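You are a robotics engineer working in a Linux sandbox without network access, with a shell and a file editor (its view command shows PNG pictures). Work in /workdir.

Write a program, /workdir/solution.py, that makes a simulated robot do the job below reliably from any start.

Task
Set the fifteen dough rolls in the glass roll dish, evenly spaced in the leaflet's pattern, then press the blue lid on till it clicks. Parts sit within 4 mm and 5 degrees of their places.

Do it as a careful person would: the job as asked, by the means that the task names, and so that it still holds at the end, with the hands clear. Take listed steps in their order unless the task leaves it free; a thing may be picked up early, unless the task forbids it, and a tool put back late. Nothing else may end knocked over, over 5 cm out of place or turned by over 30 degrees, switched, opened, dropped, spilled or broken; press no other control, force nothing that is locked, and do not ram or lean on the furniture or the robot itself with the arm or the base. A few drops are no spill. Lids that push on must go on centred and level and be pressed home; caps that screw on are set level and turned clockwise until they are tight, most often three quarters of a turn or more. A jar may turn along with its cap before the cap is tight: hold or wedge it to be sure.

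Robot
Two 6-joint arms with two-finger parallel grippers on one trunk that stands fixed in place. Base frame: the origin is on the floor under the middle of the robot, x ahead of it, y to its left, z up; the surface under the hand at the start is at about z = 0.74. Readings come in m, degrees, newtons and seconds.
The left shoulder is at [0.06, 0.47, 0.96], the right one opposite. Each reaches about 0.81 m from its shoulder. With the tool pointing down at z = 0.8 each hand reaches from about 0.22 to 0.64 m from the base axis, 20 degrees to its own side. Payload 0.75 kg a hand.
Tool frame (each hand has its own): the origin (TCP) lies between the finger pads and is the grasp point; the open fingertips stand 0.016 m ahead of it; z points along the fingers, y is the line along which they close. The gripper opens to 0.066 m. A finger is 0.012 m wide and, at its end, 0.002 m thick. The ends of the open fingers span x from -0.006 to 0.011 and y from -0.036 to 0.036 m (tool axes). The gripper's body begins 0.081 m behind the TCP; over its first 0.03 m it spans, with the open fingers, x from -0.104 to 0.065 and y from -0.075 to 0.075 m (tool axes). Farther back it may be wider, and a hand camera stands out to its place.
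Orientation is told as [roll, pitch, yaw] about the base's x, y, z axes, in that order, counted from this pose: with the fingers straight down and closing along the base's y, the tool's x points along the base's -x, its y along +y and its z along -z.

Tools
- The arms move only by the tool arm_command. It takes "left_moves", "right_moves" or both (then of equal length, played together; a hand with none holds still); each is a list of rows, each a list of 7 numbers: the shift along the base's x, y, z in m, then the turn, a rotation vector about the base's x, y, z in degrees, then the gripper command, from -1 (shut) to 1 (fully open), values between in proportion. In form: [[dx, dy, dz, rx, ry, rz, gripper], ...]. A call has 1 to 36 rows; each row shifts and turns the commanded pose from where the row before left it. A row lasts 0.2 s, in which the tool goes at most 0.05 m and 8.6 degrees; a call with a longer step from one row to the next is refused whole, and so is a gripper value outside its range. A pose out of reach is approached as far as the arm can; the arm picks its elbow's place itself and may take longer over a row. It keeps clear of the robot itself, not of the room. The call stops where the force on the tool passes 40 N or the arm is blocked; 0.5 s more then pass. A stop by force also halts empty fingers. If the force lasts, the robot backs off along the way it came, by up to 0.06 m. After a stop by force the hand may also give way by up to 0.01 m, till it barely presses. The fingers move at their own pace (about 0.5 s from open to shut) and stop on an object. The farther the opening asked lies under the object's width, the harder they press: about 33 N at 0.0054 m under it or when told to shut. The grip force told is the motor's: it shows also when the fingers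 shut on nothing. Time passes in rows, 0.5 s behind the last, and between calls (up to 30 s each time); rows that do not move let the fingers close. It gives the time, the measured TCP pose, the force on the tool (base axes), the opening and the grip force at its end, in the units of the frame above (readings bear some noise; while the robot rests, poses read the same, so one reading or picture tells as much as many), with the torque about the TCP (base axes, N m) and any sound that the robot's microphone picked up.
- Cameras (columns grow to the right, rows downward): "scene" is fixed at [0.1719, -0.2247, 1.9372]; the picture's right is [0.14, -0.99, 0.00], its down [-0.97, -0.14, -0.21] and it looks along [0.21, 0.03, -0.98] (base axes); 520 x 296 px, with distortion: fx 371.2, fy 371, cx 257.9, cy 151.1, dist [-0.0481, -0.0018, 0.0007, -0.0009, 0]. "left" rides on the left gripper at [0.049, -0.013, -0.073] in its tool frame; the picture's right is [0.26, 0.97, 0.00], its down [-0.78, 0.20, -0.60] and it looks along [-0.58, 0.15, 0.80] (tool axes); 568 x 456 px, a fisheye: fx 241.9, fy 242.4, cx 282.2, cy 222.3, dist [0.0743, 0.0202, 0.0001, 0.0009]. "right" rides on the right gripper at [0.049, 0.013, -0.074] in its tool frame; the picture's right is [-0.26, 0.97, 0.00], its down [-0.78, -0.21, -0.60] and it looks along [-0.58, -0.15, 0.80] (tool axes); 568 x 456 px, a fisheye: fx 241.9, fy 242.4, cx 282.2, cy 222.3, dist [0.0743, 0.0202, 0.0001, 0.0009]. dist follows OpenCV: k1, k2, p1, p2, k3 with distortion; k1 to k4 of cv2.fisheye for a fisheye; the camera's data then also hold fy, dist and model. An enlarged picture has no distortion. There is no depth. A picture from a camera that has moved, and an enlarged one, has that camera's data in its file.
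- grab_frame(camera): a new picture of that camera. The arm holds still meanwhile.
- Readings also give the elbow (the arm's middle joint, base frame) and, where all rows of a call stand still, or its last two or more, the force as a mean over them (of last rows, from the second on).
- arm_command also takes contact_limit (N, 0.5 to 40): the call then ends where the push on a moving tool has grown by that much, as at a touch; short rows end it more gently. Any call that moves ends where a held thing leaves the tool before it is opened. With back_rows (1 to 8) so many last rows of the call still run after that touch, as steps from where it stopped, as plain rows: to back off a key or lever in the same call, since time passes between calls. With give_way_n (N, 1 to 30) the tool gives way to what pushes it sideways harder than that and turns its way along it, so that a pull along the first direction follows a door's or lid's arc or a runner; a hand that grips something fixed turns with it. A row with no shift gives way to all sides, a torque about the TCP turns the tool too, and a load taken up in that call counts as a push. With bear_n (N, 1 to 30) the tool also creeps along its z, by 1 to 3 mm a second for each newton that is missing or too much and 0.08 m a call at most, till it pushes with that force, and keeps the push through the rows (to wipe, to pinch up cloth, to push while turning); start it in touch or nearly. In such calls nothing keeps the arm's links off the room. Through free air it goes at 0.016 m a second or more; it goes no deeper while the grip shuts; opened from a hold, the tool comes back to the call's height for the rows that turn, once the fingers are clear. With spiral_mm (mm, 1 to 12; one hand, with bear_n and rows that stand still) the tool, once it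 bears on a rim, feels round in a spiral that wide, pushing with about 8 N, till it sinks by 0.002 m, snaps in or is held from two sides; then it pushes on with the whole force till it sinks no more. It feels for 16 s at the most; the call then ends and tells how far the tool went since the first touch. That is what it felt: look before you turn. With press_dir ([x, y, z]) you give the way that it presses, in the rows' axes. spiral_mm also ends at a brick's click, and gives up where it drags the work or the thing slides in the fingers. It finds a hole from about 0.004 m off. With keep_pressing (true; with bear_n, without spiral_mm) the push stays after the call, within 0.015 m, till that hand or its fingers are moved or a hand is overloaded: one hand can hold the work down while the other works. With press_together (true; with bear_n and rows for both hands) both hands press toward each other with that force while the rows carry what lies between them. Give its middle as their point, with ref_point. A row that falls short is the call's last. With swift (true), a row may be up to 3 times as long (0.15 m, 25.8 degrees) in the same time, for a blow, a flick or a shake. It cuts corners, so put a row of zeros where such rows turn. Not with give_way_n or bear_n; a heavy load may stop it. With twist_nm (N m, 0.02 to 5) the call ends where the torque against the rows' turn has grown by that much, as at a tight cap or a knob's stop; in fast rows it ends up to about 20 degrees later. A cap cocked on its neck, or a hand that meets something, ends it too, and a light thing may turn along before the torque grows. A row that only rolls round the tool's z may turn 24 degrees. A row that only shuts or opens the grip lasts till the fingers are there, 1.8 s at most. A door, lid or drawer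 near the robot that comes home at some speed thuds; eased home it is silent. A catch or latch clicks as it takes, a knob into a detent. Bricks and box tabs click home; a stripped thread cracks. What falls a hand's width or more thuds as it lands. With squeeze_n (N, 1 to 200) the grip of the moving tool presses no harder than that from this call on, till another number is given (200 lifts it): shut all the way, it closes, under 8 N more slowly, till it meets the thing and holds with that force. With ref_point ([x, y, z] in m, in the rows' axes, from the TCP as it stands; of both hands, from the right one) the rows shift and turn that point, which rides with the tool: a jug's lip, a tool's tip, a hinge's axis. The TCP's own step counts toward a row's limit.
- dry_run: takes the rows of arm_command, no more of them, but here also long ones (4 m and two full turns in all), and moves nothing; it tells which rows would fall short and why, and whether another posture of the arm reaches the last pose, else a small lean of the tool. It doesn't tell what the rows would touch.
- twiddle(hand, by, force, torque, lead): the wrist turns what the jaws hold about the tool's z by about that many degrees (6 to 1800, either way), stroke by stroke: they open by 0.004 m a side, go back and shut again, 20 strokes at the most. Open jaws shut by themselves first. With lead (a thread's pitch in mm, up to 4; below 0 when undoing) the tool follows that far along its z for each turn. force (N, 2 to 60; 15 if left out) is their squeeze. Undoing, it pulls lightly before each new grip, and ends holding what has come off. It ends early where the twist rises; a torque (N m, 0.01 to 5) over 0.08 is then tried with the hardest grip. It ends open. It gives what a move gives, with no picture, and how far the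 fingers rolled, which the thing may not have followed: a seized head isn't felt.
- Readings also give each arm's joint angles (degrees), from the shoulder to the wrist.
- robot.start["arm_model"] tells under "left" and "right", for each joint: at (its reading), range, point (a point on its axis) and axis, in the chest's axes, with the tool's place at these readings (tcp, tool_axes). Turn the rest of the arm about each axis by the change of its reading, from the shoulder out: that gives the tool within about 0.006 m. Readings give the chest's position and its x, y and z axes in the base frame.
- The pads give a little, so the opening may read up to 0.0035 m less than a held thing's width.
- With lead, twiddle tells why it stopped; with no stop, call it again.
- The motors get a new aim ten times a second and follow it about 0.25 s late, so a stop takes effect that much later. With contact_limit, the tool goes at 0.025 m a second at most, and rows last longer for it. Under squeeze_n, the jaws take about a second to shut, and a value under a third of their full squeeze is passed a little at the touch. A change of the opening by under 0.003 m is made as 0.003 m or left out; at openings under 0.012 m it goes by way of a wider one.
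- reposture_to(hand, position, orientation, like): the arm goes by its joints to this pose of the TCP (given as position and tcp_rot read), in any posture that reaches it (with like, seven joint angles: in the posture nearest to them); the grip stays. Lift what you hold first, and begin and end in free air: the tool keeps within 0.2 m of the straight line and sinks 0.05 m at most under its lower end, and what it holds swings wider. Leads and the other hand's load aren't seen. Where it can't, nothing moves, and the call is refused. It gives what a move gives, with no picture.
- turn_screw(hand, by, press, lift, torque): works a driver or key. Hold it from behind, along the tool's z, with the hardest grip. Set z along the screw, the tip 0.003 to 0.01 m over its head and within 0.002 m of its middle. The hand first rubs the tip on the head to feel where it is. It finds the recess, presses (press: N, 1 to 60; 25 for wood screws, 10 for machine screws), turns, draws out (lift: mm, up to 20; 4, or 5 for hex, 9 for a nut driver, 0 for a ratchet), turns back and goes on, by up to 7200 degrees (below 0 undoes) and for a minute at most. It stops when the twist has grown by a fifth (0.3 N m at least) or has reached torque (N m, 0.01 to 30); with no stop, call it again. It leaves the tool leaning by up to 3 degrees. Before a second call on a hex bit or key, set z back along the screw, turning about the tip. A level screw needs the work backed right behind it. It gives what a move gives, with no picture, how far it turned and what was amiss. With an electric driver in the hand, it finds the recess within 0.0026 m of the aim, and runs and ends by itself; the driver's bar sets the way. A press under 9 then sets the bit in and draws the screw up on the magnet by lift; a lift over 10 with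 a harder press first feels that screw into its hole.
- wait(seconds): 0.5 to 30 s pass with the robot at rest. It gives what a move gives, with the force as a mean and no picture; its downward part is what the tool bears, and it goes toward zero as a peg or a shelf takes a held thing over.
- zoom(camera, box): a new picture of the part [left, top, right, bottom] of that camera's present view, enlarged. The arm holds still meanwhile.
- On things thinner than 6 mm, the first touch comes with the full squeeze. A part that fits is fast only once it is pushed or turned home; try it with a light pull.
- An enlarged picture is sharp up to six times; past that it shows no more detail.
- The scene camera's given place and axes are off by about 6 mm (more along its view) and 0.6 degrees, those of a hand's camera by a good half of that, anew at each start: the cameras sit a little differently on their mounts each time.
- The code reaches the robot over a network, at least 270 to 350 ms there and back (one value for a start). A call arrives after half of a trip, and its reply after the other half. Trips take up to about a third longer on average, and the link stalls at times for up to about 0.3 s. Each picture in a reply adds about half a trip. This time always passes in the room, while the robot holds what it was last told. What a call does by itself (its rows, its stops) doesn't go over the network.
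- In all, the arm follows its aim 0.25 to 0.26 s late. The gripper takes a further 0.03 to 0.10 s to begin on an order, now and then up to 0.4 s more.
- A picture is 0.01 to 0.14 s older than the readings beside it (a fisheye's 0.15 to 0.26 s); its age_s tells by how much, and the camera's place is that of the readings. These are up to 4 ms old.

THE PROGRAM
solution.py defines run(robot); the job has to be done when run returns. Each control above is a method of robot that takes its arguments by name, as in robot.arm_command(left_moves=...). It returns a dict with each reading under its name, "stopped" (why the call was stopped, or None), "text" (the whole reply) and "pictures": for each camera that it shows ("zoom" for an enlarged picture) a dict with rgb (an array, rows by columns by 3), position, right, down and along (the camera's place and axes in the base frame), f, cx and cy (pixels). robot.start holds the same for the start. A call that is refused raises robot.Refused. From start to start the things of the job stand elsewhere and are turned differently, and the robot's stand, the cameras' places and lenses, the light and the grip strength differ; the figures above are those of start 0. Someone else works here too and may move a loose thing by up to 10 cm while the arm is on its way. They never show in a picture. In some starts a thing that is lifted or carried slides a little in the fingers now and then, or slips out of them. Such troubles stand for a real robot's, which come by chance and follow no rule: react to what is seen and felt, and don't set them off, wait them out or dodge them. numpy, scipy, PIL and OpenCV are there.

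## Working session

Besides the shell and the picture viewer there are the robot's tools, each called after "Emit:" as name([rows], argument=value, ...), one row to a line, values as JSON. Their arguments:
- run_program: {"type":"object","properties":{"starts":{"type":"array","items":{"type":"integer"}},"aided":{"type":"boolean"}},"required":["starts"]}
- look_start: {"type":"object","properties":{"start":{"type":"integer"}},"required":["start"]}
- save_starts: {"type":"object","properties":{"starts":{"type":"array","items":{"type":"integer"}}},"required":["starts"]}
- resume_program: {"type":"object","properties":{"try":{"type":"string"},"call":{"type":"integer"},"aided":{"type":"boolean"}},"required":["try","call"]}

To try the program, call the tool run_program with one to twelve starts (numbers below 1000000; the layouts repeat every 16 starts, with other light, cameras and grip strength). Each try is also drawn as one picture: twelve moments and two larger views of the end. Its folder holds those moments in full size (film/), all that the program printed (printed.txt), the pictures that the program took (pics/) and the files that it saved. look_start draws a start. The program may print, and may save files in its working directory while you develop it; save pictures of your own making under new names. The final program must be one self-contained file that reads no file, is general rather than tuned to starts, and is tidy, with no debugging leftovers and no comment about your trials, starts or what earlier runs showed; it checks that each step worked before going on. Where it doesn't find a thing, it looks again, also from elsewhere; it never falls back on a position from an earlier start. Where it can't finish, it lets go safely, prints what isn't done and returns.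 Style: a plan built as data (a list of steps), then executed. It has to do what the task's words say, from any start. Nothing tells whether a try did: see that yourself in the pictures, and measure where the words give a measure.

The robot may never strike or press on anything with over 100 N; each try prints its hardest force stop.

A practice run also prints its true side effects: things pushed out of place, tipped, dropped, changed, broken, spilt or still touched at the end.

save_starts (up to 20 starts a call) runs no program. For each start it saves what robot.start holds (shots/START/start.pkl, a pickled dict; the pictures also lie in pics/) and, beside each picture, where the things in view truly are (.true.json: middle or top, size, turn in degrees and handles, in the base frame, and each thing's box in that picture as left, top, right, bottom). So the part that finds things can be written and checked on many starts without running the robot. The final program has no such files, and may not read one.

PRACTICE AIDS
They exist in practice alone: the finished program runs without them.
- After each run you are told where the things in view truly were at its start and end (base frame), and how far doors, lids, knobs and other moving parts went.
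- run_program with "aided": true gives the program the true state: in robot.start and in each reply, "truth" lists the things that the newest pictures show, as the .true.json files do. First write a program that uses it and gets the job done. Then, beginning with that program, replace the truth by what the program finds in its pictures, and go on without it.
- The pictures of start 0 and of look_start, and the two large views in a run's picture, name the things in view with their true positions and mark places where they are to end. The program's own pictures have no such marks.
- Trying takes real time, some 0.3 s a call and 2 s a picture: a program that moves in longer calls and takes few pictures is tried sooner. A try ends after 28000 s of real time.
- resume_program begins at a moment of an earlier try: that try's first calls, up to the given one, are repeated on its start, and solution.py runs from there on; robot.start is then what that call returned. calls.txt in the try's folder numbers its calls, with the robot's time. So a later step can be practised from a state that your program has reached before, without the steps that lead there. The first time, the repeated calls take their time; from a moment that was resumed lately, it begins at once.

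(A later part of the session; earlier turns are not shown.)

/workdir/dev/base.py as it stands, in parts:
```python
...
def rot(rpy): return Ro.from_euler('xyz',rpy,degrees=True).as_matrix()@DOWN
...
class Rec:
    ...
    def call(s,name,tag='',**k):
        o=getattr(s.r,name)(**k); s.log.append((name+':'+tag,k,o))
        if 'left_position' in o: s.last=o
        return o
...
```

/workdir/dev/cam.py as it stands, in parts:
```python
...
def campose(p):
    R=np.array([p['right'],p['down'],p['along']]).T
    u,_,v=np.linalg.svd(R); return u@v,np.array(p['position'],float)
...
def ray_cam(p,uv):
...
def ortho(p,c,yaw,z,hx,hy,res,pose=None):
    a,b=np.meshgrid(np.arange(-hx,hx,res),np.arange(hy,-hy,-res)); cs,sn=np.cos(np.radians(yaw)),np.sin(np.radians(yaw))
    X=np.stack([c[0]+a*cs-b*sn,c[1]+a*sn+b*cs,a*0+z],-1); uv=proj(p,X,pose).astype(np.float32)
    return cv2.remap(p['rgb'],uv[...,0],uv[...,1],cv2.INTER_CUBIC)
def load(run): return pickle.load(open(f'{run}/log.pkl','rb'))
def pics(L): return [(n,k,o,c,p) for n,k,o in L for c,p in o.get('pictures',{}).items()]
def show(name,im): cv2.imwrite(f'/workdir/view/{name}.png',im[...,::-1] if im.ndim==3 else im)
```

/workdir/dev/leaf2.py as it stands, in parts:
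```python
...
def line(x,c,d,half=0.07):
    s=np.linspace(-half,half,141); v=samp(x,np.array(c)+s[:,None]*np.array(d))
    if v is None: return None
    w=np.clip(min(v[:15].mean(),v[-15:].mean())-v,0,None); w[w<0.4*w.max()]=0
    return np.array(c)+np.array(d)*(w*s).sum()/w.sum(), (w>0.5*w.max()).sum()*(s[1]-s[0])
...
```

View /workdir/view/b.png

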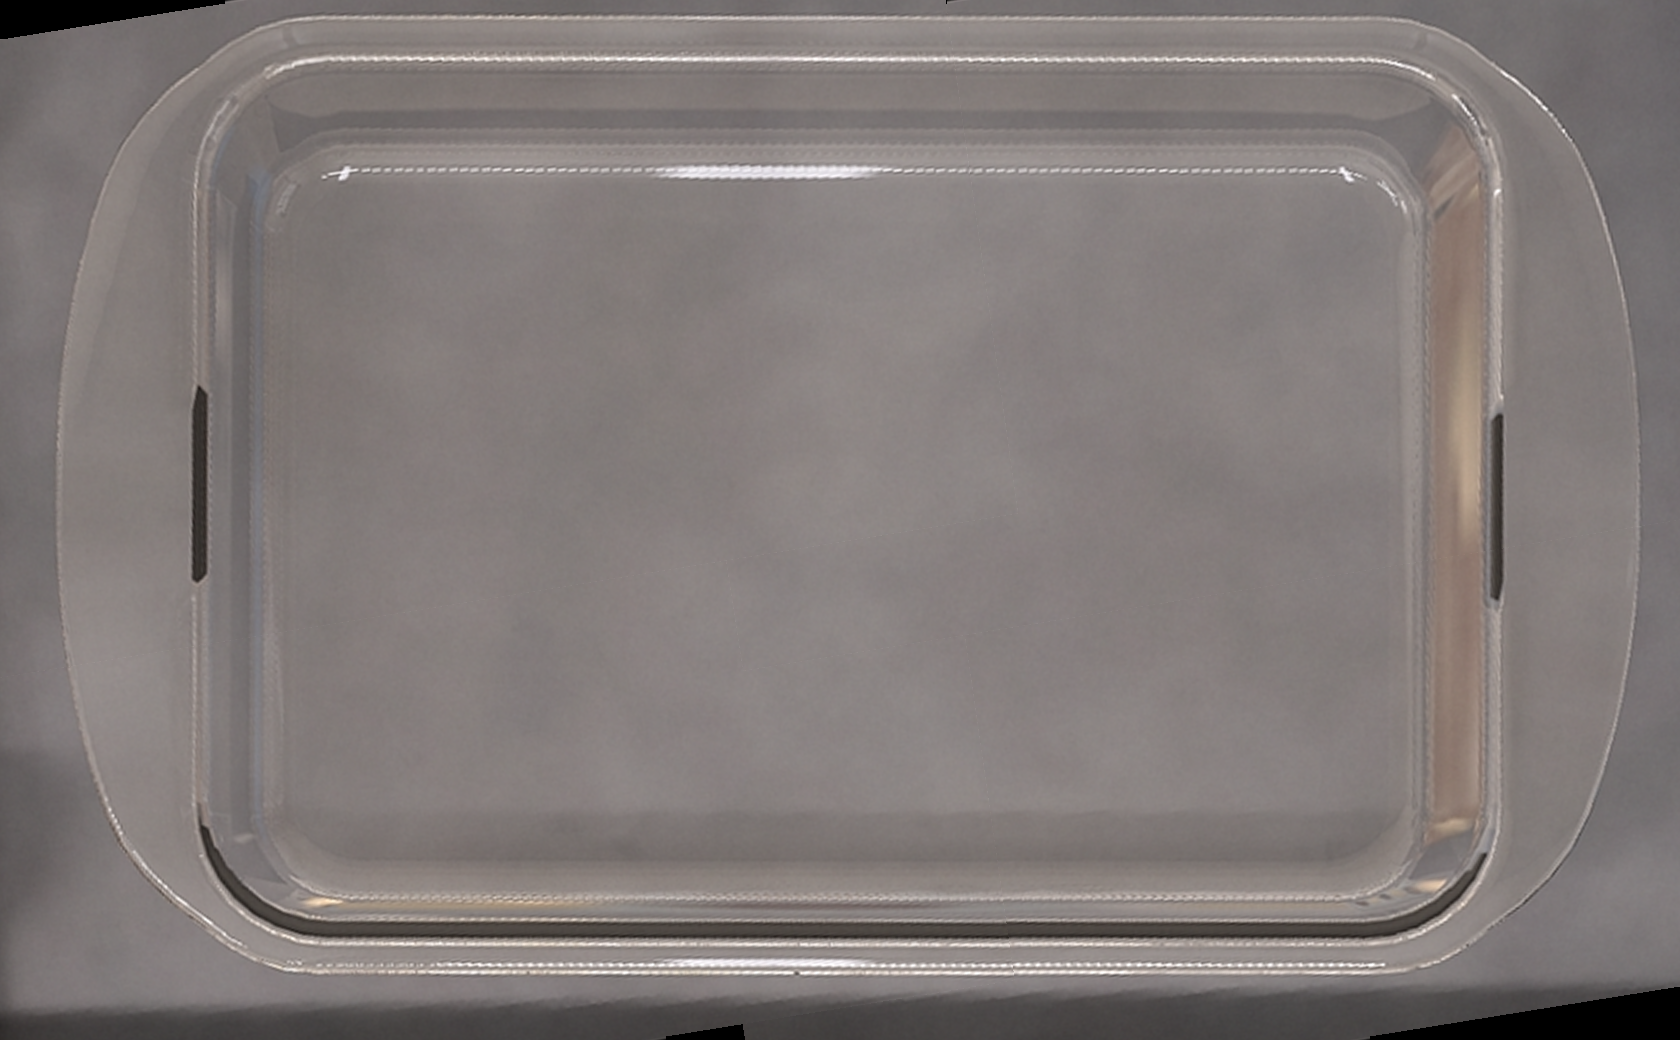

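```bash
cd /workdir && cat > dev/sfm.py <<'E'
import sys
from cam import *
from base import rot
from scipy.optimize import least_squares
import scipy.sparse as sp, scipy.sparse.linalg as spl
def frames(L):
    F=[]; last=None
    for n,k,o in L:
        if 'left_position' in o: last=o
        for c,p in o.get('pictures',{}).items():
            if c in('left','right'): F.append(dict(tag=n,h=c,p=p,o=last))
    return F
def static_mask(ims):
    G=np.array([cv2.cvtColor(i,cv2.COLOR_RGB2GRAY) for i in ims]).astype(float)
    G/=np.percentile(G.reshape(len(G),-1),75,axis=1)[:,None,None]
    m=(np.percentile(G,90,axis=0)>0.72)
    m=cv2.morphologyEx(m.astype(np.uint8),cv2.MORPH_OPEN,np.ones((9,9)))
    return cv2.erode(m,np.ones((9,9)))
def sfm(F,masks):
    sift=cv2.SIFT_create(nfeatures=900,contrastThreshold=0.012,enable_precise_upscale=True)
    for f in F:
        g=cv2.cvtColor(f['p']['rgb'],cv2.COLOR_RGB2GRAY)
        kp,d=sift.detectAndCompute(g,masks[f['h']]); f['uv']=np.array([k.pt for k in kp]); f['sz']=np.array([k.size for k in kp])
        d=np.sqrt(d/d.sum(1,keepdims=True)); f['d']=d; f['ray']=ray_cam(f['p'],f['uv']); f['R'],f['t']=campose(f['p'])
    par={}
    def find(a):
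        while par.setdefault(a,a)!=a: par[a]=par[par[a]]; a=par[a]
        return a
    for i,a in enumerate(F):
        for j in range(i):
            b=F[j]; S=a['d']@b['d'].T; k=S.argmax(1); s=np.partition(S,-2,axis=1); d1=np.sqrt(2-2*s[:,-1].clip(max=1)); d2=np.sqrt(2-2*s[:,-2].clip(max=1))
            ok=np.where((d1<0.75*d2)&(S.argmax(0)[k]==np.arange(len(k))))[0]
            if len(ok)<15: continue
            ra,rb=a['ray'][ok],b['ray'][k[ok]]
            # pose consistency with readings
            wa,wb=ra@a['R'].T,rb@b['R'].T; bl=b['t']-a['t']
            if np.linalg.norm(bl)>0.03:
                nrm=np.cross(wa,bl); nrm/=np.linalg.norm(nrm,axis=1)[:,None]; good=np.abs((nrm*wb).sum(1))<0.15
            else: good=np.ones(len(ok),bool)
            good&=(ra[:,2]>0.25)&(rb[:,2]>0.25); ok=ok[good]; ra=ra[good]; rb=rb[good]
            if len(ok)<15: continue
            E,m=cv2.findEssentialMat(ra[:,:2]/ra[:,2:],rb[:,:2]/rb[:,2:],np.eye(3),cv2.RANSAC,0.999,0.004)
            if m is None or m.sum()<15: continue
            for q in ok[m.ravel()>0]: par[find((i,q))]=find((j,k[q]))
    T={}
    for a in list(par): T.setdefault(find(a),[]).append(a)
    T=[t for t in T.values() if len(t)>=3 and len({a[0] for a in t})==len(t)]
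    ci=np.array([a[0] for t in T for a in t]); pi=np.array([n for n,t in enumerate(T) for a in t]); ray=np.array([F[a[0]]['ray'][a[1]] for t in T for a in t])
    sz=np.array([F[a[0]]['sz'][a[1]] for t in T for a in t])
    R=np.array([f['R'] for f in F]); t=np.array([f['t'] for f in F]); R0,t0=R.copy(),t.copy()
    def tri():
        w=np.einsum('nij,nj->ni',R[ci],ray); Pm=np.eye(3)-w[:,:,None]*w[:,None]; A=np.zeros((len(T),3,3)); b=np.zeros((len(T),3))
        np.add.at(A,pi,Pm); np.add.at(b,pi,np.einsum('nij,nj->ni',Pm,t[ci])); ev=np.linalg.eigvalsh(A)[:,0]/np.bincount(pi)
        return np.linalg.solve(A+1e-9*np.eye(3),b[...,None])[...,0],ev
    X,ev=tri(); dep=((X[pi]-t[ci])*np.einsum('nij,nj->ni',R[ci],ray)).sum(1); bad=np.zeros(len(T),bool); bad[pi[dep<0.08]]=True; bad|=ev<0.002
    keep=~bad[pi]; ci,pi,ray,sz=ci[keep],pi[keep],ray[keep],sz[keep]; u,pi=np.unique(pi,return_inverse=True); X=X[u]
    e1=np.cross(ray,[0,1,0.]); e1/=np.linalg.norm(e1,axis=1)[:,None]; B=np.stack([e1,np.cross(ray,e1)],1)
    nC,nP=len(F),len(X)
    def skew(v):
        S=np.zeros(v.shape+(3,)); S[...,0,1]=-v[...,2];S[...,0,2]=v[...,1];S[...,1,2]=-v[...,0]; return S-np.swapaxes(S,-1,-2)
    for it,c in enumerate([20,10,5,3,2,1.5,1,1,.7,.7,.5,.5,.5,.5,.5,.5,.5,.5]):
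        d=X[pi]-t[ci]; n=np.linalg.norm(d,axis=1); BW=np.einsum('nkj,nij->nki',B,R[ci]); r=np.einsum('nki,ni->nk',BW,d)/n[:,None]*242
        w=1/np.sqrt(1+(r**2).sum(1)/c**2)/0.3/np.maximum(1,sz/5)
        JX=BW/n[:,None,None]*242-r[:,:,None]*d[:,None]/n[:,None,None]**2; JR=np.einsum('nki,nij->nkj',BW,skew(d/n[:,None]))*242
        J=np.concatenate([JR,-JX,JX],2)*w[:,None,None]
        cols=np.concatenate([ci[:,None]*6+np.arange(6),6*nC+pi[:,None]*3+np.arange(3)],1)
        Js=sp.csr_matrix((J.ravel(),(np.repeat(np.arange(2*len(r)),9),np.repeat(cols,2,0).ravel())),shape=(2*len(r),6*nC+3*nP))
        pw=np.r_[np.tile([1/0.1]*3+[1/0.02]*3,nC),np.full(3*nP,1.0)]**2
        pr=np.r_[np.c_[Ro.from_matrix(R@R0.transpose(0,2,1)).as_rotvec(),t-t0].ravel(),np.zeros(3*nP)]
        H=(Js.T@Js+sp.diags(pw)).tocsc(); g=Js.T@(r*w[:,None]).ravel()+pw*pr
        Hpp=H[6*nC:,6*nC:].tobsr((3,3)); Hi=sp.bsr_matrix((np.linalg.inv(Hpp.data),Hpp.indices,Hpp.indptr)); Hcp=H[:6*nC,6*nC:]
        Y=Hcp@Hi; S=(H[:6*nC,:6*nC]-Y@Hcp.T).toarray(); dc=-np.linalg.solve(S,g[:6*nC]-Y@g[6*nC:]); dp=-Hi@(g[6*nC:]+Hcp.T@dc)
        dc=dc.reshape(-1,6); R=Ro.from_rotvec(dc[:,:3]).as_matrix()@R; t=t+dc[:,3:]; X=X+dp.reshape(-1,3)
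    e=np.linalg.norm(r,axis=1); print('tracks',nP,'obs',len(e),'median',np.median(e),'inl',(e<1).mean())
    for i,f in enumerate(F): f['Rt'],f['tt']=R[i],t[i]; f['n']=int(((ci==i)&(e<1)).sum())
    return X,(ci,pi,e)
if __name__=='__main__':
    run=sys.argv[1]; L=load(run); F=frames(L)
    masks={h:static_mask([f['p']['rgb'] for f in F if f['h']==h]) for h in('left','right')}
    show('a',np.hstack([[f for f in F if f['h']==h][3]['p']['rgb']*masks[h][...,None] for h in masks]))
    X,obs=sfm(F,masks)
    for f in F: print(f['h'],f['tag'][-4:],f['n'],((f['tt']-f['t'])*1000).round(1),Ro.from_matrix(f['Rt']@f['R'].T).as_rotvec(degrees=True).round(2),f['o'][f['h']+'_joint angles'])
    pickle.dump((F,X,obs,masks),open(run+'/sfm.pkl','wb'))
E
time python3 dev/sfm.py runs/004_start0
```

```text
tracks 1450 obs 10065 median 0.19223615288299578 inl 0.9190263288623944
right tart 221 [-1.  -2.9  3.2] [0.73 1.87 0.79] [51.2, 12.4, 0.0, 76.8, 0.1, 91.7, 50.9]
left tart 216 [-9.4 -1.1 -4.8] [ 1.53 -4.03  0.42] [61.2, 21.7, 0.0, 56.8, 0.1, 102.5, 60.9]
right rand 72 [ 3.5 -7.1 -1.4] [-0.05  1.36 -1.18] [51.7, 26.3, 0.0, 97.0, -12.4, 60.6, 80.0]
right rand 71 [ 1.  -3.9  2. ] [ 1.65  1.17 -0.97] [32.7, 2.3, 0.0, 119.5, 2.4, 60.2, -0.1]
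right rand 155 [ 2.6 -4.7 -0.2] [ 0.51  1.56 -0.97] [52.3, 28.6, 0.0, 92.7, 6.3, 57.8, 28.4]
right rand 81 [ 2.5 -4.1  4.7] [ 2.89  0.33 -0.25] [14.6, -9.3, 0.0, 120.1, 15.8, 72.7, -23.1]
right rand 120 [-0.6 -5.1 -2.3] [ 0.43  1.79 -0.84] [51.4, 35.2, 0.0, 79.9, -15.5, 58.5, 10.1]
right rand 145 [ 2.  -3.3  4.3] [ 1.83  1.24 -0.03] [34.4, 1.7, 0.0, 102.2, 8.2, 85.9, 34.7]
right rand 94 [ 4.6 -3.4  1.5] [ 1.58  1.9  -0.22] [42.3, 52.5, 0.0, 51.6, 10.6, 99.7, 7.1]
right rand 113 [ 5.5 -4.3  0.8] [ 1.35  1.38 -0.71] [43.9, 35.4, 0.0, 81.5, 14.4, 79.9, 42.7]
right rand 35 [ 7.2 -6.6  5.5] [ 1.11  0.53 -1.65] [17.8, 0.3, 0.0, 136.5, 4.5, 35.3, 20.2]
right rand 58 [ 1.2 -2.   3.9] [ 2.06  1.18 -0.97] [19.5, 0.6, 0.0, 115.6, -11.8, 70.4, -9.7]
right rand 159 [-1.4 -4.3  1.5] [ 0.95  1.37 -0.66] [42.9, -9.7, 0.0, 123.0, -8.6, 56.3, 29.0]
right rand 150 [ 4.4 -4.7  6.1] [2.17 0.84 0.2 ] [27.4, 18.2, 0.0, 81.4, 16.6, 93.5, 44.7]
right rand 121 [ 3.7 -3.2  1.1] [ 1.06  1.92 -0.24] [49.2, 33.5, 0.0, 73.7, 9.3, 95.1, 45.0]
right rand 169 [ 4.2 -3.9  4.4] [1.76 1.5  0.45] [37.4, 30.6, 0.0, 64.8, 11.8, 96.2, 37.0]
right rand 240 [ 2.8 -3.2  2.5] [ 1.38  1.65 -0.3 ] [46.5, 29.7, 0.0, 78.8, 17.7, 78.0, 17.9]
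right rand 203 [ 2.1 -4.6 -0.4] [ 0.2   1.71 -0.38] [56.6, 26.5, 0.0, 83.0, 2.0, 69.8, 64.6]
right rand 74 [ 4.2 -5.   2.6] [ 1.42  1.09 -1.01] [33.9, 25.9, 0.0, 96.9, 3.8, 53.8, 14.5]
right rand 92 [-0.1 -3.1  5.2] [2.57 0.86 0.01] [20.3, 5.1, 0.0, 101.1, 13.1, 66.5, -38.3]
right rand 134 [ 3.6 -4.  -1.1] [1.08 2.33 0.95] [50.6, 68.3, 0.0, 13.9, -3.3, 119.5, 13.0]
right rand 200 [ 3.5 -5.3  4. ] [ 1.    1.37 -0.28] [43.6, 5.4, 0.0, 103.4, 16.6, 64.9, 56.6]
right rand 0 [0. 0. 0.] [0. 0. 0.] [14.4, 4.5, 0.0, 129.0, -7.3, 62.5, -2.6]
right rand 139 [-0.9 -3.9 -0.7] [ 0.83  2.07 -0.72] [49.2, 31.5, 0.0, 82.5, -5.6, 71.5, -8.2]
right rand 25 [  9.6 161.1   7.3] [ -8.31   0.53 -19.71] [9.5, 5.5, 0.0, 102.0, -4.9, 88.6, 2.3]
right rand 133 [ 1.2 -4.5 -0.3] [ 0.43  1.65 -0.35] [48.0, 26.3, 0.0, 79.1, -18.3, 78.4, 70.1]
right rand 3 [8.5 0.5 1.2] [ 1.75 -0.35 -1.96] [8.8, -8.6, 0.0, 136.7, 11.2, 51.4, 29.6]
right rand 166 [-2.7 -3.9 -2.1] [ 0.13  2.02 -0.31] [61.1, 19.7, 0.0, 87.3, -10.4, 69.7, 25.9]
right rand 205 [-0.3 -3.8  4.5] [1.54 1.31 0.03] [38.2, -5.3, 0.0, 108.9, 8.2, 64.8, 19.2]
right rand 93 [ 0.7 -5.9 -1.5] [ 0.05  1.6  -0.99] [53.6, 26.9, 0.0, 91.3, -22.3, 61.0, 49.6]
right rand 200 [ 5.8 -5.1  5. ] [ 1.91  0.78 -0.8 ] [28.2, 15.0, 0.0, 104.7, 19.3, 60.5, 14.5]
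right rand 227 [-0.4 -4.6  0.3] [ 0.46  1.62 -0.39] [50.6, 13.8, 0.0, 93.8, -16.1, 67.3, 51.3]
right back 159 [ 2.  -4.4  1.8] [ 1.16  1.28 -0.95] [39.3, 13.7, 0.0, 107.8, 0.6, 56.2, 17.5]
right back 148 [ 1.9 -4.   1.7] [ 1.16  1.28 -0.95] [39.4, 12.1, 0.0, 109.2, 0.5, 55.8, 17.6]
right back 161 [ 1.8 -4.3  1.6] [ 1.14  1.3  -0.99] [39.7, 13.3, 0.0, 108.1, 0.5, 56.3, 18.0]
right back 152 [ 1.6 -4.2  2. ] [ 1.14  1.29 -0.96] [39.4, 12.0, 0.0, 109.0, 0.7, 56.0, 17.5]
right back 130 [ 1.4 -4.1  2.1] [ 1.18  1.28 -0.94] [39.5, 11.9, 0.0, 107.9, 0.7, 56.6, 17.5]
right back 135 [ 1.8 -4.4  1.8] [ 1.16  1.32 -1.  ] [39.5, 13.3, 0.0, 108.8, 0.7, 56.2, 17.5]
right back 163 [ 1.4 -4.2  1.8] [ 1.21  1.27 -0.97] [39.4, 12.2, 0.0, 108.7, 0.8, 56.4, 17.3]
right back 158 [ 2.  -4.5  1.9] [ 1.19  1.31 -0.94] [39.5, 13.0, 0.0, 108.3, 0.5, 56.3, 17.5]
right back 156 [ 1.7 -4.4  1.6] [ 1.22  1.27 -0.97] [39.3, 13.1, 0.0, 108.2, 1.0, 56.5, 17.1]
right back 151 [ 1.5 -4.1  1.6] [ 1.19  1.27 -0.96] [39.6, 11.7, 0.0, 109.1, 0.6, 56.3, 17.6]
right back 150 [ 1.7 -4.6  1.7] [ 1.22  1.24 -0.94] [39.3, 12.1, 0.0, 108.9, 0.7, 56.1, 17.1]
right back 156 [ 1.5 -4.3  1.7] [ 1.15  1.27 -0.96] [39.6, 12.1, 0.0, 108.8, 0.2, 56.1, 18.0]
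left rand 260 [-7.8  1.1 -6.7] [ 2.12 -3.58 -0.84] [48.5, 28.0, 0.0, 69.5, 6.7, 70.7, 42.7]
left rand 235 [-5.2 -2.  -3.1] [ 1.63 -3.56 -1.79] [54.4, 11.6, 0.0, 101.4, -12.5, 64.1, 4.9]
left rand 270 [-6.8  0.7 -1.5] [ 2.26 -3.18 -1.28] [42.8, 10.1, 0.0, 94.6, -12.9, 63.2, 4.7]
left rand 215 [-5.9  1.2 -4.7] [ 2.73 -2.68 -0.69] [32.2, 25.1, 0.0, 70.1, 5.5, 106.1, 17.1]
left rand 249 [-6.   0.6 -7.9] [ 2.34 -3.18 -1.01] [42.7, 33.5, 0.0, 65.7, 15.1, 97.6, 46.5]
left rand 204 [-7.4  4.4 -7.9] [ 2.14 -2.28 -2.52] [31.7, 7.1, 0.0, 118.1, 15.1, 46.1, -3.4]
left rand 237 [-7.1  5.1 -8.3] [ 2.42 -2.7  -1.67] [34.4, -6.2, 0.0, 116.1, 17.6, 65.3, -9.8]
left rand 214 [-6.2  0.3 -6.4] [ 2.04 -3.24 -1.89] [46.9, 17.5, 0.0, 97.1, -2.2, 80.2, 48.2]
left rand 220 [-3.6 -1.  -3.2] [ 2.62 -2.68 -1.16] [34.4, 32.2, 0.0, 70.8, -1.9, 94.2, -5.7]
left rand 232 [-5.8  0.5 -6.7] [ 1.92 -3.12 -2.08] [45.3, 28.7, 0.0, 88.7, 0.2, 67.2, 41.7]
left rand 260 [-6.   3.4 -8.1] [ 2.52 -2.59 -1.71] [33.0, 16.4, 0.0, 94.2, 14.3, 83.5, 14.4]
left rand 218 [-8.9 -3.3 -3.8] [ 1.46 -4.07 -1.15] [64.0, 21.7, 0.0, 82.3, -17.8, 83.6, 76.7]
left rand 236 [-5.6  1.3 -4.6] [ 2.33 -2.98 -1.54] [39.6, 14.2, 0.0, 95.0, -5.0, 82.4, 23.9]
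left rand 267 [-5.6 -1.1 -5.1] [ 2.13 -3.44 -0.84] [48.2, 27.9, 0.0, 69.4, 0.8, 101.0, 35.7]
real	0m14.048s
user	0m23.513s
sys	0m0.495s
```

```bash
cd /workdir && cat > dev/kin.py <<'E'
from cam import *
from base import rot
class Kin:
    def __init__(s,start,h):
        m=start['arm_model'][h]; J=[0,1,3,4,5,6]; s.J=J
        C=np.array(start['chest position']); s.q0=np.radians(np.array(m['at'])[J]); s.pt=np.array(m['point'])[J]+C; s.ax=np.array(m['axis'])[J]; s.ax/=np.linalg.norm(s.ax,axis=1)[:,None]
        s.tcp=np.array(m['tcp'])+C; s.R=np.array(m['tool_axes']).T; s.lim=np.radians(np.array(m['range'])[J])
    def fk(s,q):
        R=np.eye(3); t=np.zeros(3); P=[];A=[]
        for i in range(6):
            p=R@s.pt[i]+t; a=R@s.ax[i]; P.append(p);A.append(a)
            D=Ro.from_rotvec(a*(q[i]-s.q0[i])).as_matrix(); R=D@R; t=D@(t-p)+p
        return R@s.R,R@s.tcp+t,np.array(P),np.array(A)
E
cat > dev/fit.py <<'E'
import sys
from kin import *
from scipy.optimize import least_squares
run=sys.argv[1]; L=load(run); F,X,obs,masks=pickle.load(open(run+'/sfm.pkl','rb')); st=L[0][2]
K={h:Kin(st,h) for h in('left','right')}
F=[f for f in F if f['n']>=50]
for f in F:
    h=f['h']; q=np.radians(np.array(f['o'][h+'_joint angles'])[K[h].J]); R,t,P,A=K[h].fk(q); f['P'],f['A'],f['q']=P,A,q
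    f['fkerr']=np.r_[(t-f['o'][h+'_position'])*1000,Ro.from_matrix(R@rot(f['o'][h+'_tcp_rot']).T).as_rotvec(degrees=True)]
    m=[(1.0,(P[1]+P[2])/2),(0.8,P[2]),(0.6,P[3]),(0.5,P[4]),(0.8,(P[4]+t)/2)]; first=[1,2,3,4,5]
    f['tau']=np.array([sum(np.cross(c-P[i],[0,0,-9.81*mm])@A[i] for (mm,c),l in zip(m,first) if i<=(l if l<5 else 5) ) for i in range(6)])
print('fk err',np.abs([f['fkerr'] for f in F]).max(0))
def pred(f,x,mode):
    d=x[:6]+x[6:12]*f['tau']*('sag' in mode)+x[18:24]*(f['q']-K[f['h']].q0)*('gain' in mode); R,t=f['R'],f['t']
    t=t+R@x[15:18]; R=R@Ro.from_rotvec(x[12:15]).as_matrix()
    for i in range(5,-1,-1):
        D=Ro.from_rotvec(f['A'][i]*d[i]).as_matrix(); R=D@R; t=D@(t-f['P'][i])+f['P'][i]
    return R,t
for mode in ('','sag','gain','sag gain'):
    def res(z,pr=True):
        G=Ro.from_rotvec(z[:3]).as_matrix(); o=[]; c=np.array([.35,0,.9])
        for f in F:
            x=z[7:31] if f['h']=='left' else z[31:]; R,t=pred(f,x,mode)
            o.append(np.r_[(G@(f['tt']-c)*(1+z[6])+c+z[3:6]-t)*1000/0.3,Ro.from_matrix(G@f['Rt']@R.T).as_rotvec(degrees=True)/0.05])
        if not pr: return np.array(o)*[.3,.3,.3,.05,.05,.05]
        s=np.r_[[.04]*6,[.02]*6,[.006]*3,[.003]*3,[.03]*6]
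        return np.r_[np.ravel(o),z[7:31]/s,z[31:]/s]
    r=least_squares(res,np.zeros(55),x_scale=0.01); e=res(r.x,False); print('MODE',mode,'rms',e.std(0),'max',np.abs(e).max(0),'gauge',r.x[:7])
    for x in (r.x[7:31],r.x[31:]): print('   off',np.degrees(x[:6]).round(2),'k',np.degrees(x[6:12]).round(3),'mount',np.degrees(x[12:15]).round(2),(x[15:18]*1000).round(1),'gain',x[18:].round(4))
print(np.array([f['tau'] for f in F]).mean(0),np.array([f['tau'] for f in F]).std(0))
E
python3 dev/fit.py runs/004_start0
```

```text
fk err [0.6322 0.6313 0.5798 0.1028 0.1187 0.1439]
MODE  rms [0.2446 0.2471 0.3722 0.0587 0.0574 0.0322] max [0.711  0.8604 1.5196 0.1713 0.2056 0.0793] gauge [ 0.0128  0.019  -0.0169  0.0016  0.0038  0.0058 -0.0123]
   off [ 1.32  0.46 -0.04 -3.68  0.15 -0.08] k [ 0.  0.  0.  0. -0.  0.] mount [-0.06  0.04 -0.02] [ 2.4  5.4 -4.1] gain [ 0.  0.  0.  0. -0. -0.]
   off [-1.12  0.26 -0.02  3.33  1.02 -0.84] k [-0.  0.  0. -0.  0.  0.] mount [-0.4   0.37  0.22] [ 3.   4.  -1.8] gain [0. 0. 0. 0. 0. 0.]
MODE sag rms [0.2378 0.2429 0.364  0.0484 0.0525 0.0308] max [0.689  0.8336 1.5177 0.1371 0.2283 0.0846] gauge [ 0.0126  0.0186 -0.0169  0.0016  0.0038  0.0062 -0.0118]
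   off [ 1.31  0.42 -0.07 -3.7   0.17 -0.08] k [ 0.     0.001  0.003  0.165 -0.13  -0.004] mount [-0.07  0.02 -0.03] [ 2.4  5.5 -4.3] gain [ 0.  0. -0. -0.  0. -0.]
   off [-1.12  0.15  0.19  3.3   1.02 -0.81] k [ 0.     0.008 -0.043 -0.305 -0.166 -0.003] mount [-0.39  0.36  0.2 ] [ 3.   4.2 -2.1] gain [0. 0. 0. 0. 0. 0.]
MODE gain rms [0.2461 0.2515 0.3506 0.0489 0.0516 0.0308] max [0.7633 0.8179 1.5166 0.1489 0.2355 0.0994] gauge [ 0.0123  0.0187 -0.0173  0.0018  0.0036  0.0059 -0.0117]
   off [ 1.3   0.52 -0.22 -3.69  0.25 -0.1 ] k [-0.  0. -0. -0. -0.  0.] mount [-0.07  0.01 -0.04] [ 2.6  5.5 -4.2] gain [-0.0011  0.0021  0.0029 -0.0019  0.0032 -0.0001]
   off [-1.15  0.23  0.    3.3   1.03 -0.81] k [ 0. -0.  0. -0.  0. -0.] mount [-0.39  0.36  0.2 ] [ 2.9  4.1 -2.1] gain [-0.0001  0.0012  0.0001  0.0035  0.0007  0.0003]
MODE sag gain rms [0.2313 0.2403 0.3471 0.0469 0.0522 0.0299] max [0.656  0.7902 1.561  0.1407 0.2294 0.0985] gauge [ 0.012   0.0189 -0.0174  0.0019  0.0035  0.0059 -0.0118]
   off [ 1.3   0.87 -0.7  -3.68  0.3  -0.1 ] k [-0.    -0.033  0.086  0.16   0.147 -0.006] mount [-0.07  0.01 -0.04] [ 2.6  5.5 -4.1] gain [-0.0015  0.008   0.0044  0.0001  0.0049 -0.0002]
   off [-1.16  0.15  0.35  3.29  1.   -0.81] k [-0.     0.012 -0.071 -0.364 -0.113 -0.001] mount [-0.39  0.36  0.2 ] [ 2.9  4.2 -2.2] gain [-0.0002 -0.0013 -0.0011 -0.0008 -0.0002  0.0002]
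[ 0.      9.1371  4.5615 -0.0187 -0.0404 -0.    ] [0.     1.9043 0.2498 0.122  0.1258 0.0001]
```

```bash
cd /workdir && cat >> dev/kin.py <<'E'
def ik(K,p,R,q):
    q=q.copy()
    for _ in range(30):
        Rc,t,P,A=K.fk(q); J=np.r_[np.cross(A,t-P).T,A.T]; e=np.r_[p-t,Ro.from_matrix(R@Rc.T).as_rotvec()]
        q+=np.linalg.solve(J,e)
        if np.abs(e).max()<1e-7: break
    return q
E
cat > dev/fric.py <<'E'
from kin import *
import sys
def seq(run,h,n0,n1):
    L=load(run); st=L[0][2]; K=Kin(st,h); p=np.array(st[h+'_position']); R=rot(st[h+'_tcp_rot']); q=K.q0.copy(); qp=q.copy(); n=0
    for nm,k,o in L[1:]:
        if h+'_moves' in k and nm.startswith('arm'):
            for r in k[h+'_moves']: p=p+r[:3]; R=Ro.from_rotvec(r[3:6],degrees=True).as_matrix()@R
            qr=np.radians(np.array(o[h+'_joint angles'])[K.J]); qc=ik(K,p,R,qr); qi=ik(K,np.array(o[h+'_position']),rot(o[h+'_tcp_rot']),qr)
            if n0<=n<n1: print(n,'q',np.degrees(qi).round(1),'moved',np.degrees(qi-qp).round(2),'lag',np.degrees(qc-qi).round(2))
            qp=qi; n+=1
seq('runs/003_start0','right',0,26); print(); seq('runs/004_start0','right',0,20)
L=load('runs/004_start0'); last=None; v=[]
for n,k,o in L:
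    if 'left_position' in o: last=o
    p=o.get('pictures',{}).get('right')
    if p: R=rot(last['right_tcp_rot']); v.append(np.r_[R.T@(p['position']-last['right_position'])*1000,R.T@p['along']*57.3])
print(np.mean(v,0),np.std(v,0)); print([ (n,list(o)) for n,k,o in L if n.startswith('grab')][0])
E
python3 dev/fric.py
```

```text
0 q [ 35.7   1.5 100.2   0.4  79.   35.8] moved [-15.49 -10.91  23.37   0.27 -12.66 -15.08] lag [ 0.21 -0.67  0.47 -0.34 -0.42  0.08]
1 q [30.6 13.3 97.1 12.6 91.4 28.9] moved [-5.05 11.77 -3.07 12.2  12.33 -6.9 ] lag [-0.    0.86 -0.62 -0.1  -0.07 -0.42]
2 q [ 35.6  12.6 116.4   0.6  51.2  35.3] moved [  4.93  -0.67  19.32 -11.92 -40.16   6.44] lag [ 0.33  0.34 -0.18 -0.61 -0.31  0.52]
3 q [ 35.6  19.7 119.5   0.7  40.   34.9] moved [  0.     7.1    3.12   0.04 -11.16  -0.42] lag [ 0.33  1.43 -0.97 -0.65  0.33  0.93]
4 q [ 35.6  19.9 119.5   0.7  40.1  34.8] moved [-0.03  0.21 -0.    0.05  0.01 -0.07] lag [ 0.26  1.32 -1.16 -0.71  0.4   0.9 ]
5 q [ 35.6  20.  119.5   0.6  40.1  35. ] moved [ 0.03  0.06 -0.03 -0.13  0.02  0.13] lag [ 0.14  1.36 -1.32 -0.58  0.47  0.68]
6 q [ 35.4  20.2 119.4   0.7  40.2  34.8] moved [-0.17  0.26 -0.14  0.05  0.11 -0.21] lag [ 0.21  1.21 -1.37 -0.63  0.45  0.8 ]
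7 q [ 35.4  20.2 119.3   0.7  40.2  34.9] moved [ 0.01  0.02 -0.07 -0.    0.05  0.11] lag [ 0.11  1.29 -1.5  -0.63  0.49  0.6 ]
8 q [ 35.   20.5 118.9   0.7  40.4  34.5] moved [-0.4   0.22 -0.36  0.    0.15 -0.4 ] lag [ 0.33  1.29 -1.52 -0.63  0.51  0.81]
9 q [ 34.9  20.8 118.6   0.8  40.5  34.3] moved [-0.1   0.32 -0.32  0.09  0.08 -0.17] lag [ 0.25  1.18 -1.58 -0.72  0.61  0.8 ]
10 q [ 34.9  20.8 118.5   0.8  40.5  34.3] moved [-0.03  0.02 -0.06 -0.    0.04 -0.03] lag [ 0.37  1.06 -1.33 -0.72  0.48  0.91]
11 q [ 34.9  20.8 118.5   0.8  40.5  34.3] moved [ 0.    0.   -0.03 -0.    0.03  0.  ] lag [ 0.45  0.95 -1.1  -0.72  0.36  1.  ]
12 q [ 35.   20.8 118.5   0.8  40.5  34.3] moved [ 0.07  0.01 -0.02  0.    0.01 -0.03] lag [ 0.47  0.84 -0.89 -0.72  0.26  1.12]
13 q [ 35.1  20.8 118.5   0.8  40.5  34.4] moved [ 0.1   0.01  0.01 -0.   -0.02  0.1 ] lag [ 0.46  0.72 -0.71 -0.72  0.19  1.11]
14 q [ 35.3  20.8 118.7   0.7  40.6  34.6] moved [ 0.23  0.01  0.21 -0.08  0.05  0.29] lag [ 0.42  0.5  -0.54 -0.64 -0.03  1.01]
15 q [ 35.5  20.8 119.2   0.8  40.3  34.8] moved [ 0.22 -0.06  0.44  0.09 -0.3   0.15] lag [ 0.38  0.36 -0.6  -0.74  0.09  1.04]
16 q [ 35.7  20.8 119.4   0.7  40.1  35. ] moved [ 0.2   0.01  0.28 -0.03 -0.15  0.22] lag [ 0.37  0.14 -0.51 -0.7   0.07  1.01]
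17 q [ 35.9  20.7 119.8   0.7  40.   35.3] moved [ 0.22 -0.04  0.32 -0.03 -0.14  0.24] lag [ 0.34 -0.02 -0.45 -0.67  0.03  0.96]
18 q [ 35.8  20.7 119.9   0.7  39.8  35.1] moved [-0.14 -0.02  0.1   0.04 -0.22 -0.17] lag [ 0.1   0.42 -1.3  -0.71  0.6   0.75]
19 q [ 35.8  20.7 119.8   0.7  39.8  35.1] moved [-0.04  0.01 -0.04 -0.    0.04 -0.04] lag [ 0.27  0.48 -1.4  -0.71  0.62  0.92]
20 q [ 35.9  20.7 119.7   0.7  40.   35.1] moved [ 0.08 -0.04 -0.13 -0.    0.17  0.09] lag [ 0.32  0.6  -1.41 -0.71  0.52  0.96]
21 q [ 36.   20.7 119.6   0.7  40.1  35.2] moved [ 0.11  0.01 -0.11 -0.    0.1   0.11] lag [ 0.34  0.66 -1.43 -0.71  0.48  0.98]
22 q [ 36.   20.7 119.4   0.8  40.1  35.2] moved [ 0.03 -0.01 -0.14  0.03  0.   -0.  ] lag [ 0.44  0.75 -1.43 -0.74  0.54  1.11]
23 q [ 36.4  20.7 119.2   0.7  40.2  35.7] moved [ 0.39  0.01 -0.24 -0.09  0.14  0.46] lag [ 0.31  0.88 -1.48 -0.65  0.53  0.91]
24 q [ 36.7  20.7 118.8   0.7  40.4  36.1] moved [ 0.34 -0.02 -0.35  0.03  0.23  0.42] lag [ 0.22  1.05 -1.41 -0.68  0.43  0.74]
25 q [ 36.7  20.7 118.8   0.7  40.5  36.1] moved [ 0.02 -0.   -0.05 -0.    0.06  0.02] lag [ 0.08  0.98 -1.22 -0.68  0.31  0.59]

0 q [-39.    2.6  98.4   0.8  79.5  -9.2] moved [-90.24  -9.77  21.63   0.74 -12.14 -60.1 ] lag [ 0.6   0.43 -0.57 -0.84 -0.4   0.75]
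1 q [ 35.7  -0.  101.8   0.4  78.   35.3] moved [74.7  -2.67  3.42 -0.47 -1.53 44.58] lag [ 0.25  0.85 -1.21 -0.33  0.59  0.52]
2 q [ 51.7  26.2  97.1 -12.4  60.5  80.1] moved [ 16.07  26.26  -4.72 -12.8  -17.49  44.77] lag [-0.26  1.33 -1.9   0.54  0.36 -0.38]
3 q [ 32.8   2.2 119.5   2.3  60.2  -0. ] moved [-18.96 -23.97  22.42  14.79  -0.29 -80.15] lag [ 0.24 -0.45 -0.24 -0.97  0.45  0.67]
4 q [52.3 28.5 92.8  6.3 57.8 28.5] moved [ 19.5   26.29 -26.72   3.99  -2.48  28.51] lag [-0.15  0.31 -1.48 -0.18  0.97  0.26]
5 q [ 14.6  -9.4 120.1  15.8  72.7 -23.1] moved [-37.64 -37.96  27.33   9.49  14.89 -51.56] lag [ 0.98 -0.38 -0.04 -0.96 -0.58  1.14]
6 q [ 51.4  35.2  80.  -15.5  58.4  10. ] moved [ 36.75  44.57 -40.09 -31.3  -14.26  33.12] lag [ 0.39  0.78 -1.9  -1.07  1.1   1.3 ]
7 q [ 34.4   1.6 102.3   8.2  85.9  34.7] moved [-17.   -33.53  22.23  23.68  27.46  24.62] lag [-0.32 -0.15 -0.19 -0.    0.43 -0.16]
8 q [42.3 52.4 51.8 10.5 99.6  7.1] moved [  7.93  50.73 -50.49   2.33  13.73 -27.57] lag [ 0.61  1.4  -2.74 -0.56  1.28 -0.08]
9 q [43.9 35.4 81.5 14.4 80.  42.7] moved [  1.58 -16.98  29.76   3.85 -19.63  35.59] lag [ 0.36 -0.43 -0.94  0.39  0.7   0.31]
10 q [ 17.8   0.2 136.6   4.5  35.3  20.2] moved [-26.06 -35.2   55.06  -9.94 -44.63 -22.45] lag [-0.08  0.48 -0.45 -0.48 -0.16  0.19]
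11 q [ 19.5   0.6 115.7 -11.9  70.4  -9.6] moved [  1.66   0.38 -20.91 -16.31  35.03 -29.84] lag [ 0.9   0.52 -0.46 -1.14 -0.09  1.3 ]
12 q [ 42.9  -9.8 123.1  -8.6  56.3  29. ] moved [ 23.39 -10.34   7.41   3.24 -14.03  38.62] lag [ 0.55  0.89 -0.59 -0.82 -0.25  1.01]
13 q [27.4 18.1 81.5 16.6 93.5 44.6] moved [-15.49  27.9  -41.61  25.21  37.2   15.63] lag [ 0.39  0.95 -1.54  0.25  0.64  0.49]
14 q [49.2 33.4 73.8  9.3 95.1 45. ] moved [21.77 15.33 -7.65 -7.31  1.55  0.34] lag [ 0.03  1.66 -2.4  -0.11  0.84  0.04]
15 q [37.4 30.6 64.8 11.8 96.2 37. ] moved [-11.73  -2.81  -9.     2.49   1.09  -7.95] lag [ 0.27 -0.48 -1.98  0.2   0.73  0.14]
16 q [46.5 29.8 78.8 17.7 78.1 17.9] moved [  9.03  -0.87  13.94   5.97 -18.11 -19.15] lag [ 0.33  0.24 -0.96 -0.25  0.47 -0.13]
17 q [56.6 26.5 83.1  2.  69.8 64.6] moved [ 10.14  -3.27   4.29 -15.72  -8.27  46.71] lag [-0.05 -0.54 -1.1   0.34  0.75 -0.14]
18 q [33.9 25.9 97.1  3.8 53.7 14.5] moved [-22.65  -0.63  13.98   1.73 -16.11 -50.1 ] lag [ 0.4   0.78 -1.04 -0.31  0.9   0.4 ]
19 q [ 20.3   5.  101.3  13.2  66.4 -38.4] moved [-13.66 -20.82   4.21   9.4   12.7  -52.93] lag [ 1.04 -1.06 -0.42 -1.32 -0.94  1.6 ]
[ 48.2244  12.6549 -73.9578 -33.0526  -8.8187  45.9673] [0.1638 0.1835 0.2144 0.0323 0.0331 0.0226]
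('grab_frame:rand', ['stopped', 'text', 'taken', 'truth', 'pictures'])
```

```bash
cd /workdir && cat > dev/reach.py <<'E'
from kin import *
import json
st=pickle.load(open('shots/0/start.pkl','rb')); K=Kin(st,'right')
print('links',np.linalg.norm(K.pt[2]-K.pt[1]),np.linalg.norm(K.pt[4]-K.pt[2]),np.linalg.norm(K.tcp-K.pt[4]))
Ls=[]
for i in range(16):
    T={}
    for c in ('scene','left','right'):
        for t in json.load(open(f'shots/{i}/pics/000_{c}.true.json'))['things']: T[(t['name'],tuple(t['centre']))]=t
    Ls.append(list(T.values()))
    out=[]
    for t in T.values():
        if 'dough' not in t['name']: continue
        c=np.array(t['centre']); need=[]
        for sy in (0.47,-0.47):
            d=np.hypot(c[0]-0.06,c[1]-sy)
            for a in range(0,91):
                w=np.hypot(d-0.2*np.sin(np.radians(a)),c[2]+0.005+0.2*np.cos(np.radians(a))-0.96)
                if w<0.59: break
            need.append(a)
        out.append((need,c))
    print(i,'right<=20:',sum(n[1]<=20 for n,c in out),'hard:',[(n,tuple(map(float,c[:2]))) for n,c in out if min(n)>20],'near',[tuple(map(float,c[:2])) for n,c in out if c[0]<0.24])
pickle.dump(Ls,open('dev/layouts.pkl','wb'))
L=load('runs/003_start0'); p=pics(L)[-3][4]
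o=ortho(p,(0.35,-0.2),-90,0.833,0.75,0.5,0.001)
for x in (0.15,0.2): cv2.line(o,(0,int(500-(x-0.35)*1000)),(60,int(500-(x-0.35)*1000)),(255,0,0))
show('a',o)
g=o[:,350:800].astype(float).mean((1,2)); print([(round(0.85-k/1000,3),int(g[k])) for k in range(640,690,3)])
E
python3 dev/reach.py
```

```text
links 0.30582761484208715 0.29996508130114075 0.1998210449377142
0 right<=20: 6 hard: [([26, 90], (0.622, 0.094)), ([42, 22], (0.566, -0.043))] near []
1 right<=20: 3 hard: [([30, 22], (0.544, -0.018))] near [(0.218, 0.081)]
2 right<=20: 11 hard: [([29, 90], (0.616, 0.071)), ([90, 26], (0.616, -0.086))] near []
3 right<=20: 6 hard: [([31, 90], (0.619, 0.064)), ([24, 27], (0.543, 0.007))] near []
4 right<=20: 10 hard: [([90, 29], (0.619, -0.072))] near []
5 right<=20: 4 hard: [([21, 90], (0.625, 0.129))] near []
6 right<=20: 7 hard: [([23, 90], (0.598, 0.077))] near []
7 right<=20: 4 hard: [] near []
8 right<=20: 10 hard: [([71, 31], (0.614, -0.056)), ([28, 62], (0.603, 0.057))] near []
9 right<=20: 2 hard: [([24, 23], (0.534, -0.001)), ([24, 90], (0.607, 0.083))] near []
10 right<=20: 4 hard: [([28, 90], (0.62, 0.08))] near []
11 right<=20: 6 hard: [] near []
12 right<=20: 3 hard: [] near [(0.222, 0.192)]
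13 right<=20: 5 hard: [] near [(0.217, 0.115), (0.235, 0.044), (0.22, 0.286)]
14 right<=20: 2 hard: [([23, 90], (0.623, 0.115))] near []
15 right<=20: 3 hard: [([23, 90], (0.608, 0.093)), ([46, 28], (0.585, -0.036))] near []
[(0.21, 51), (0.207, 50), (0.204, 49), (0.201, 48), (0.198, 38), (0.195, 31), (0.192, 26), (0.189, 22), (0.186, 26), (0.183, 67), (0.18, 80), (0.177, 77), (0.174, 77), (0.171, 77), (0.168, 78), (0.165, 78), (0.162, 79)]
```

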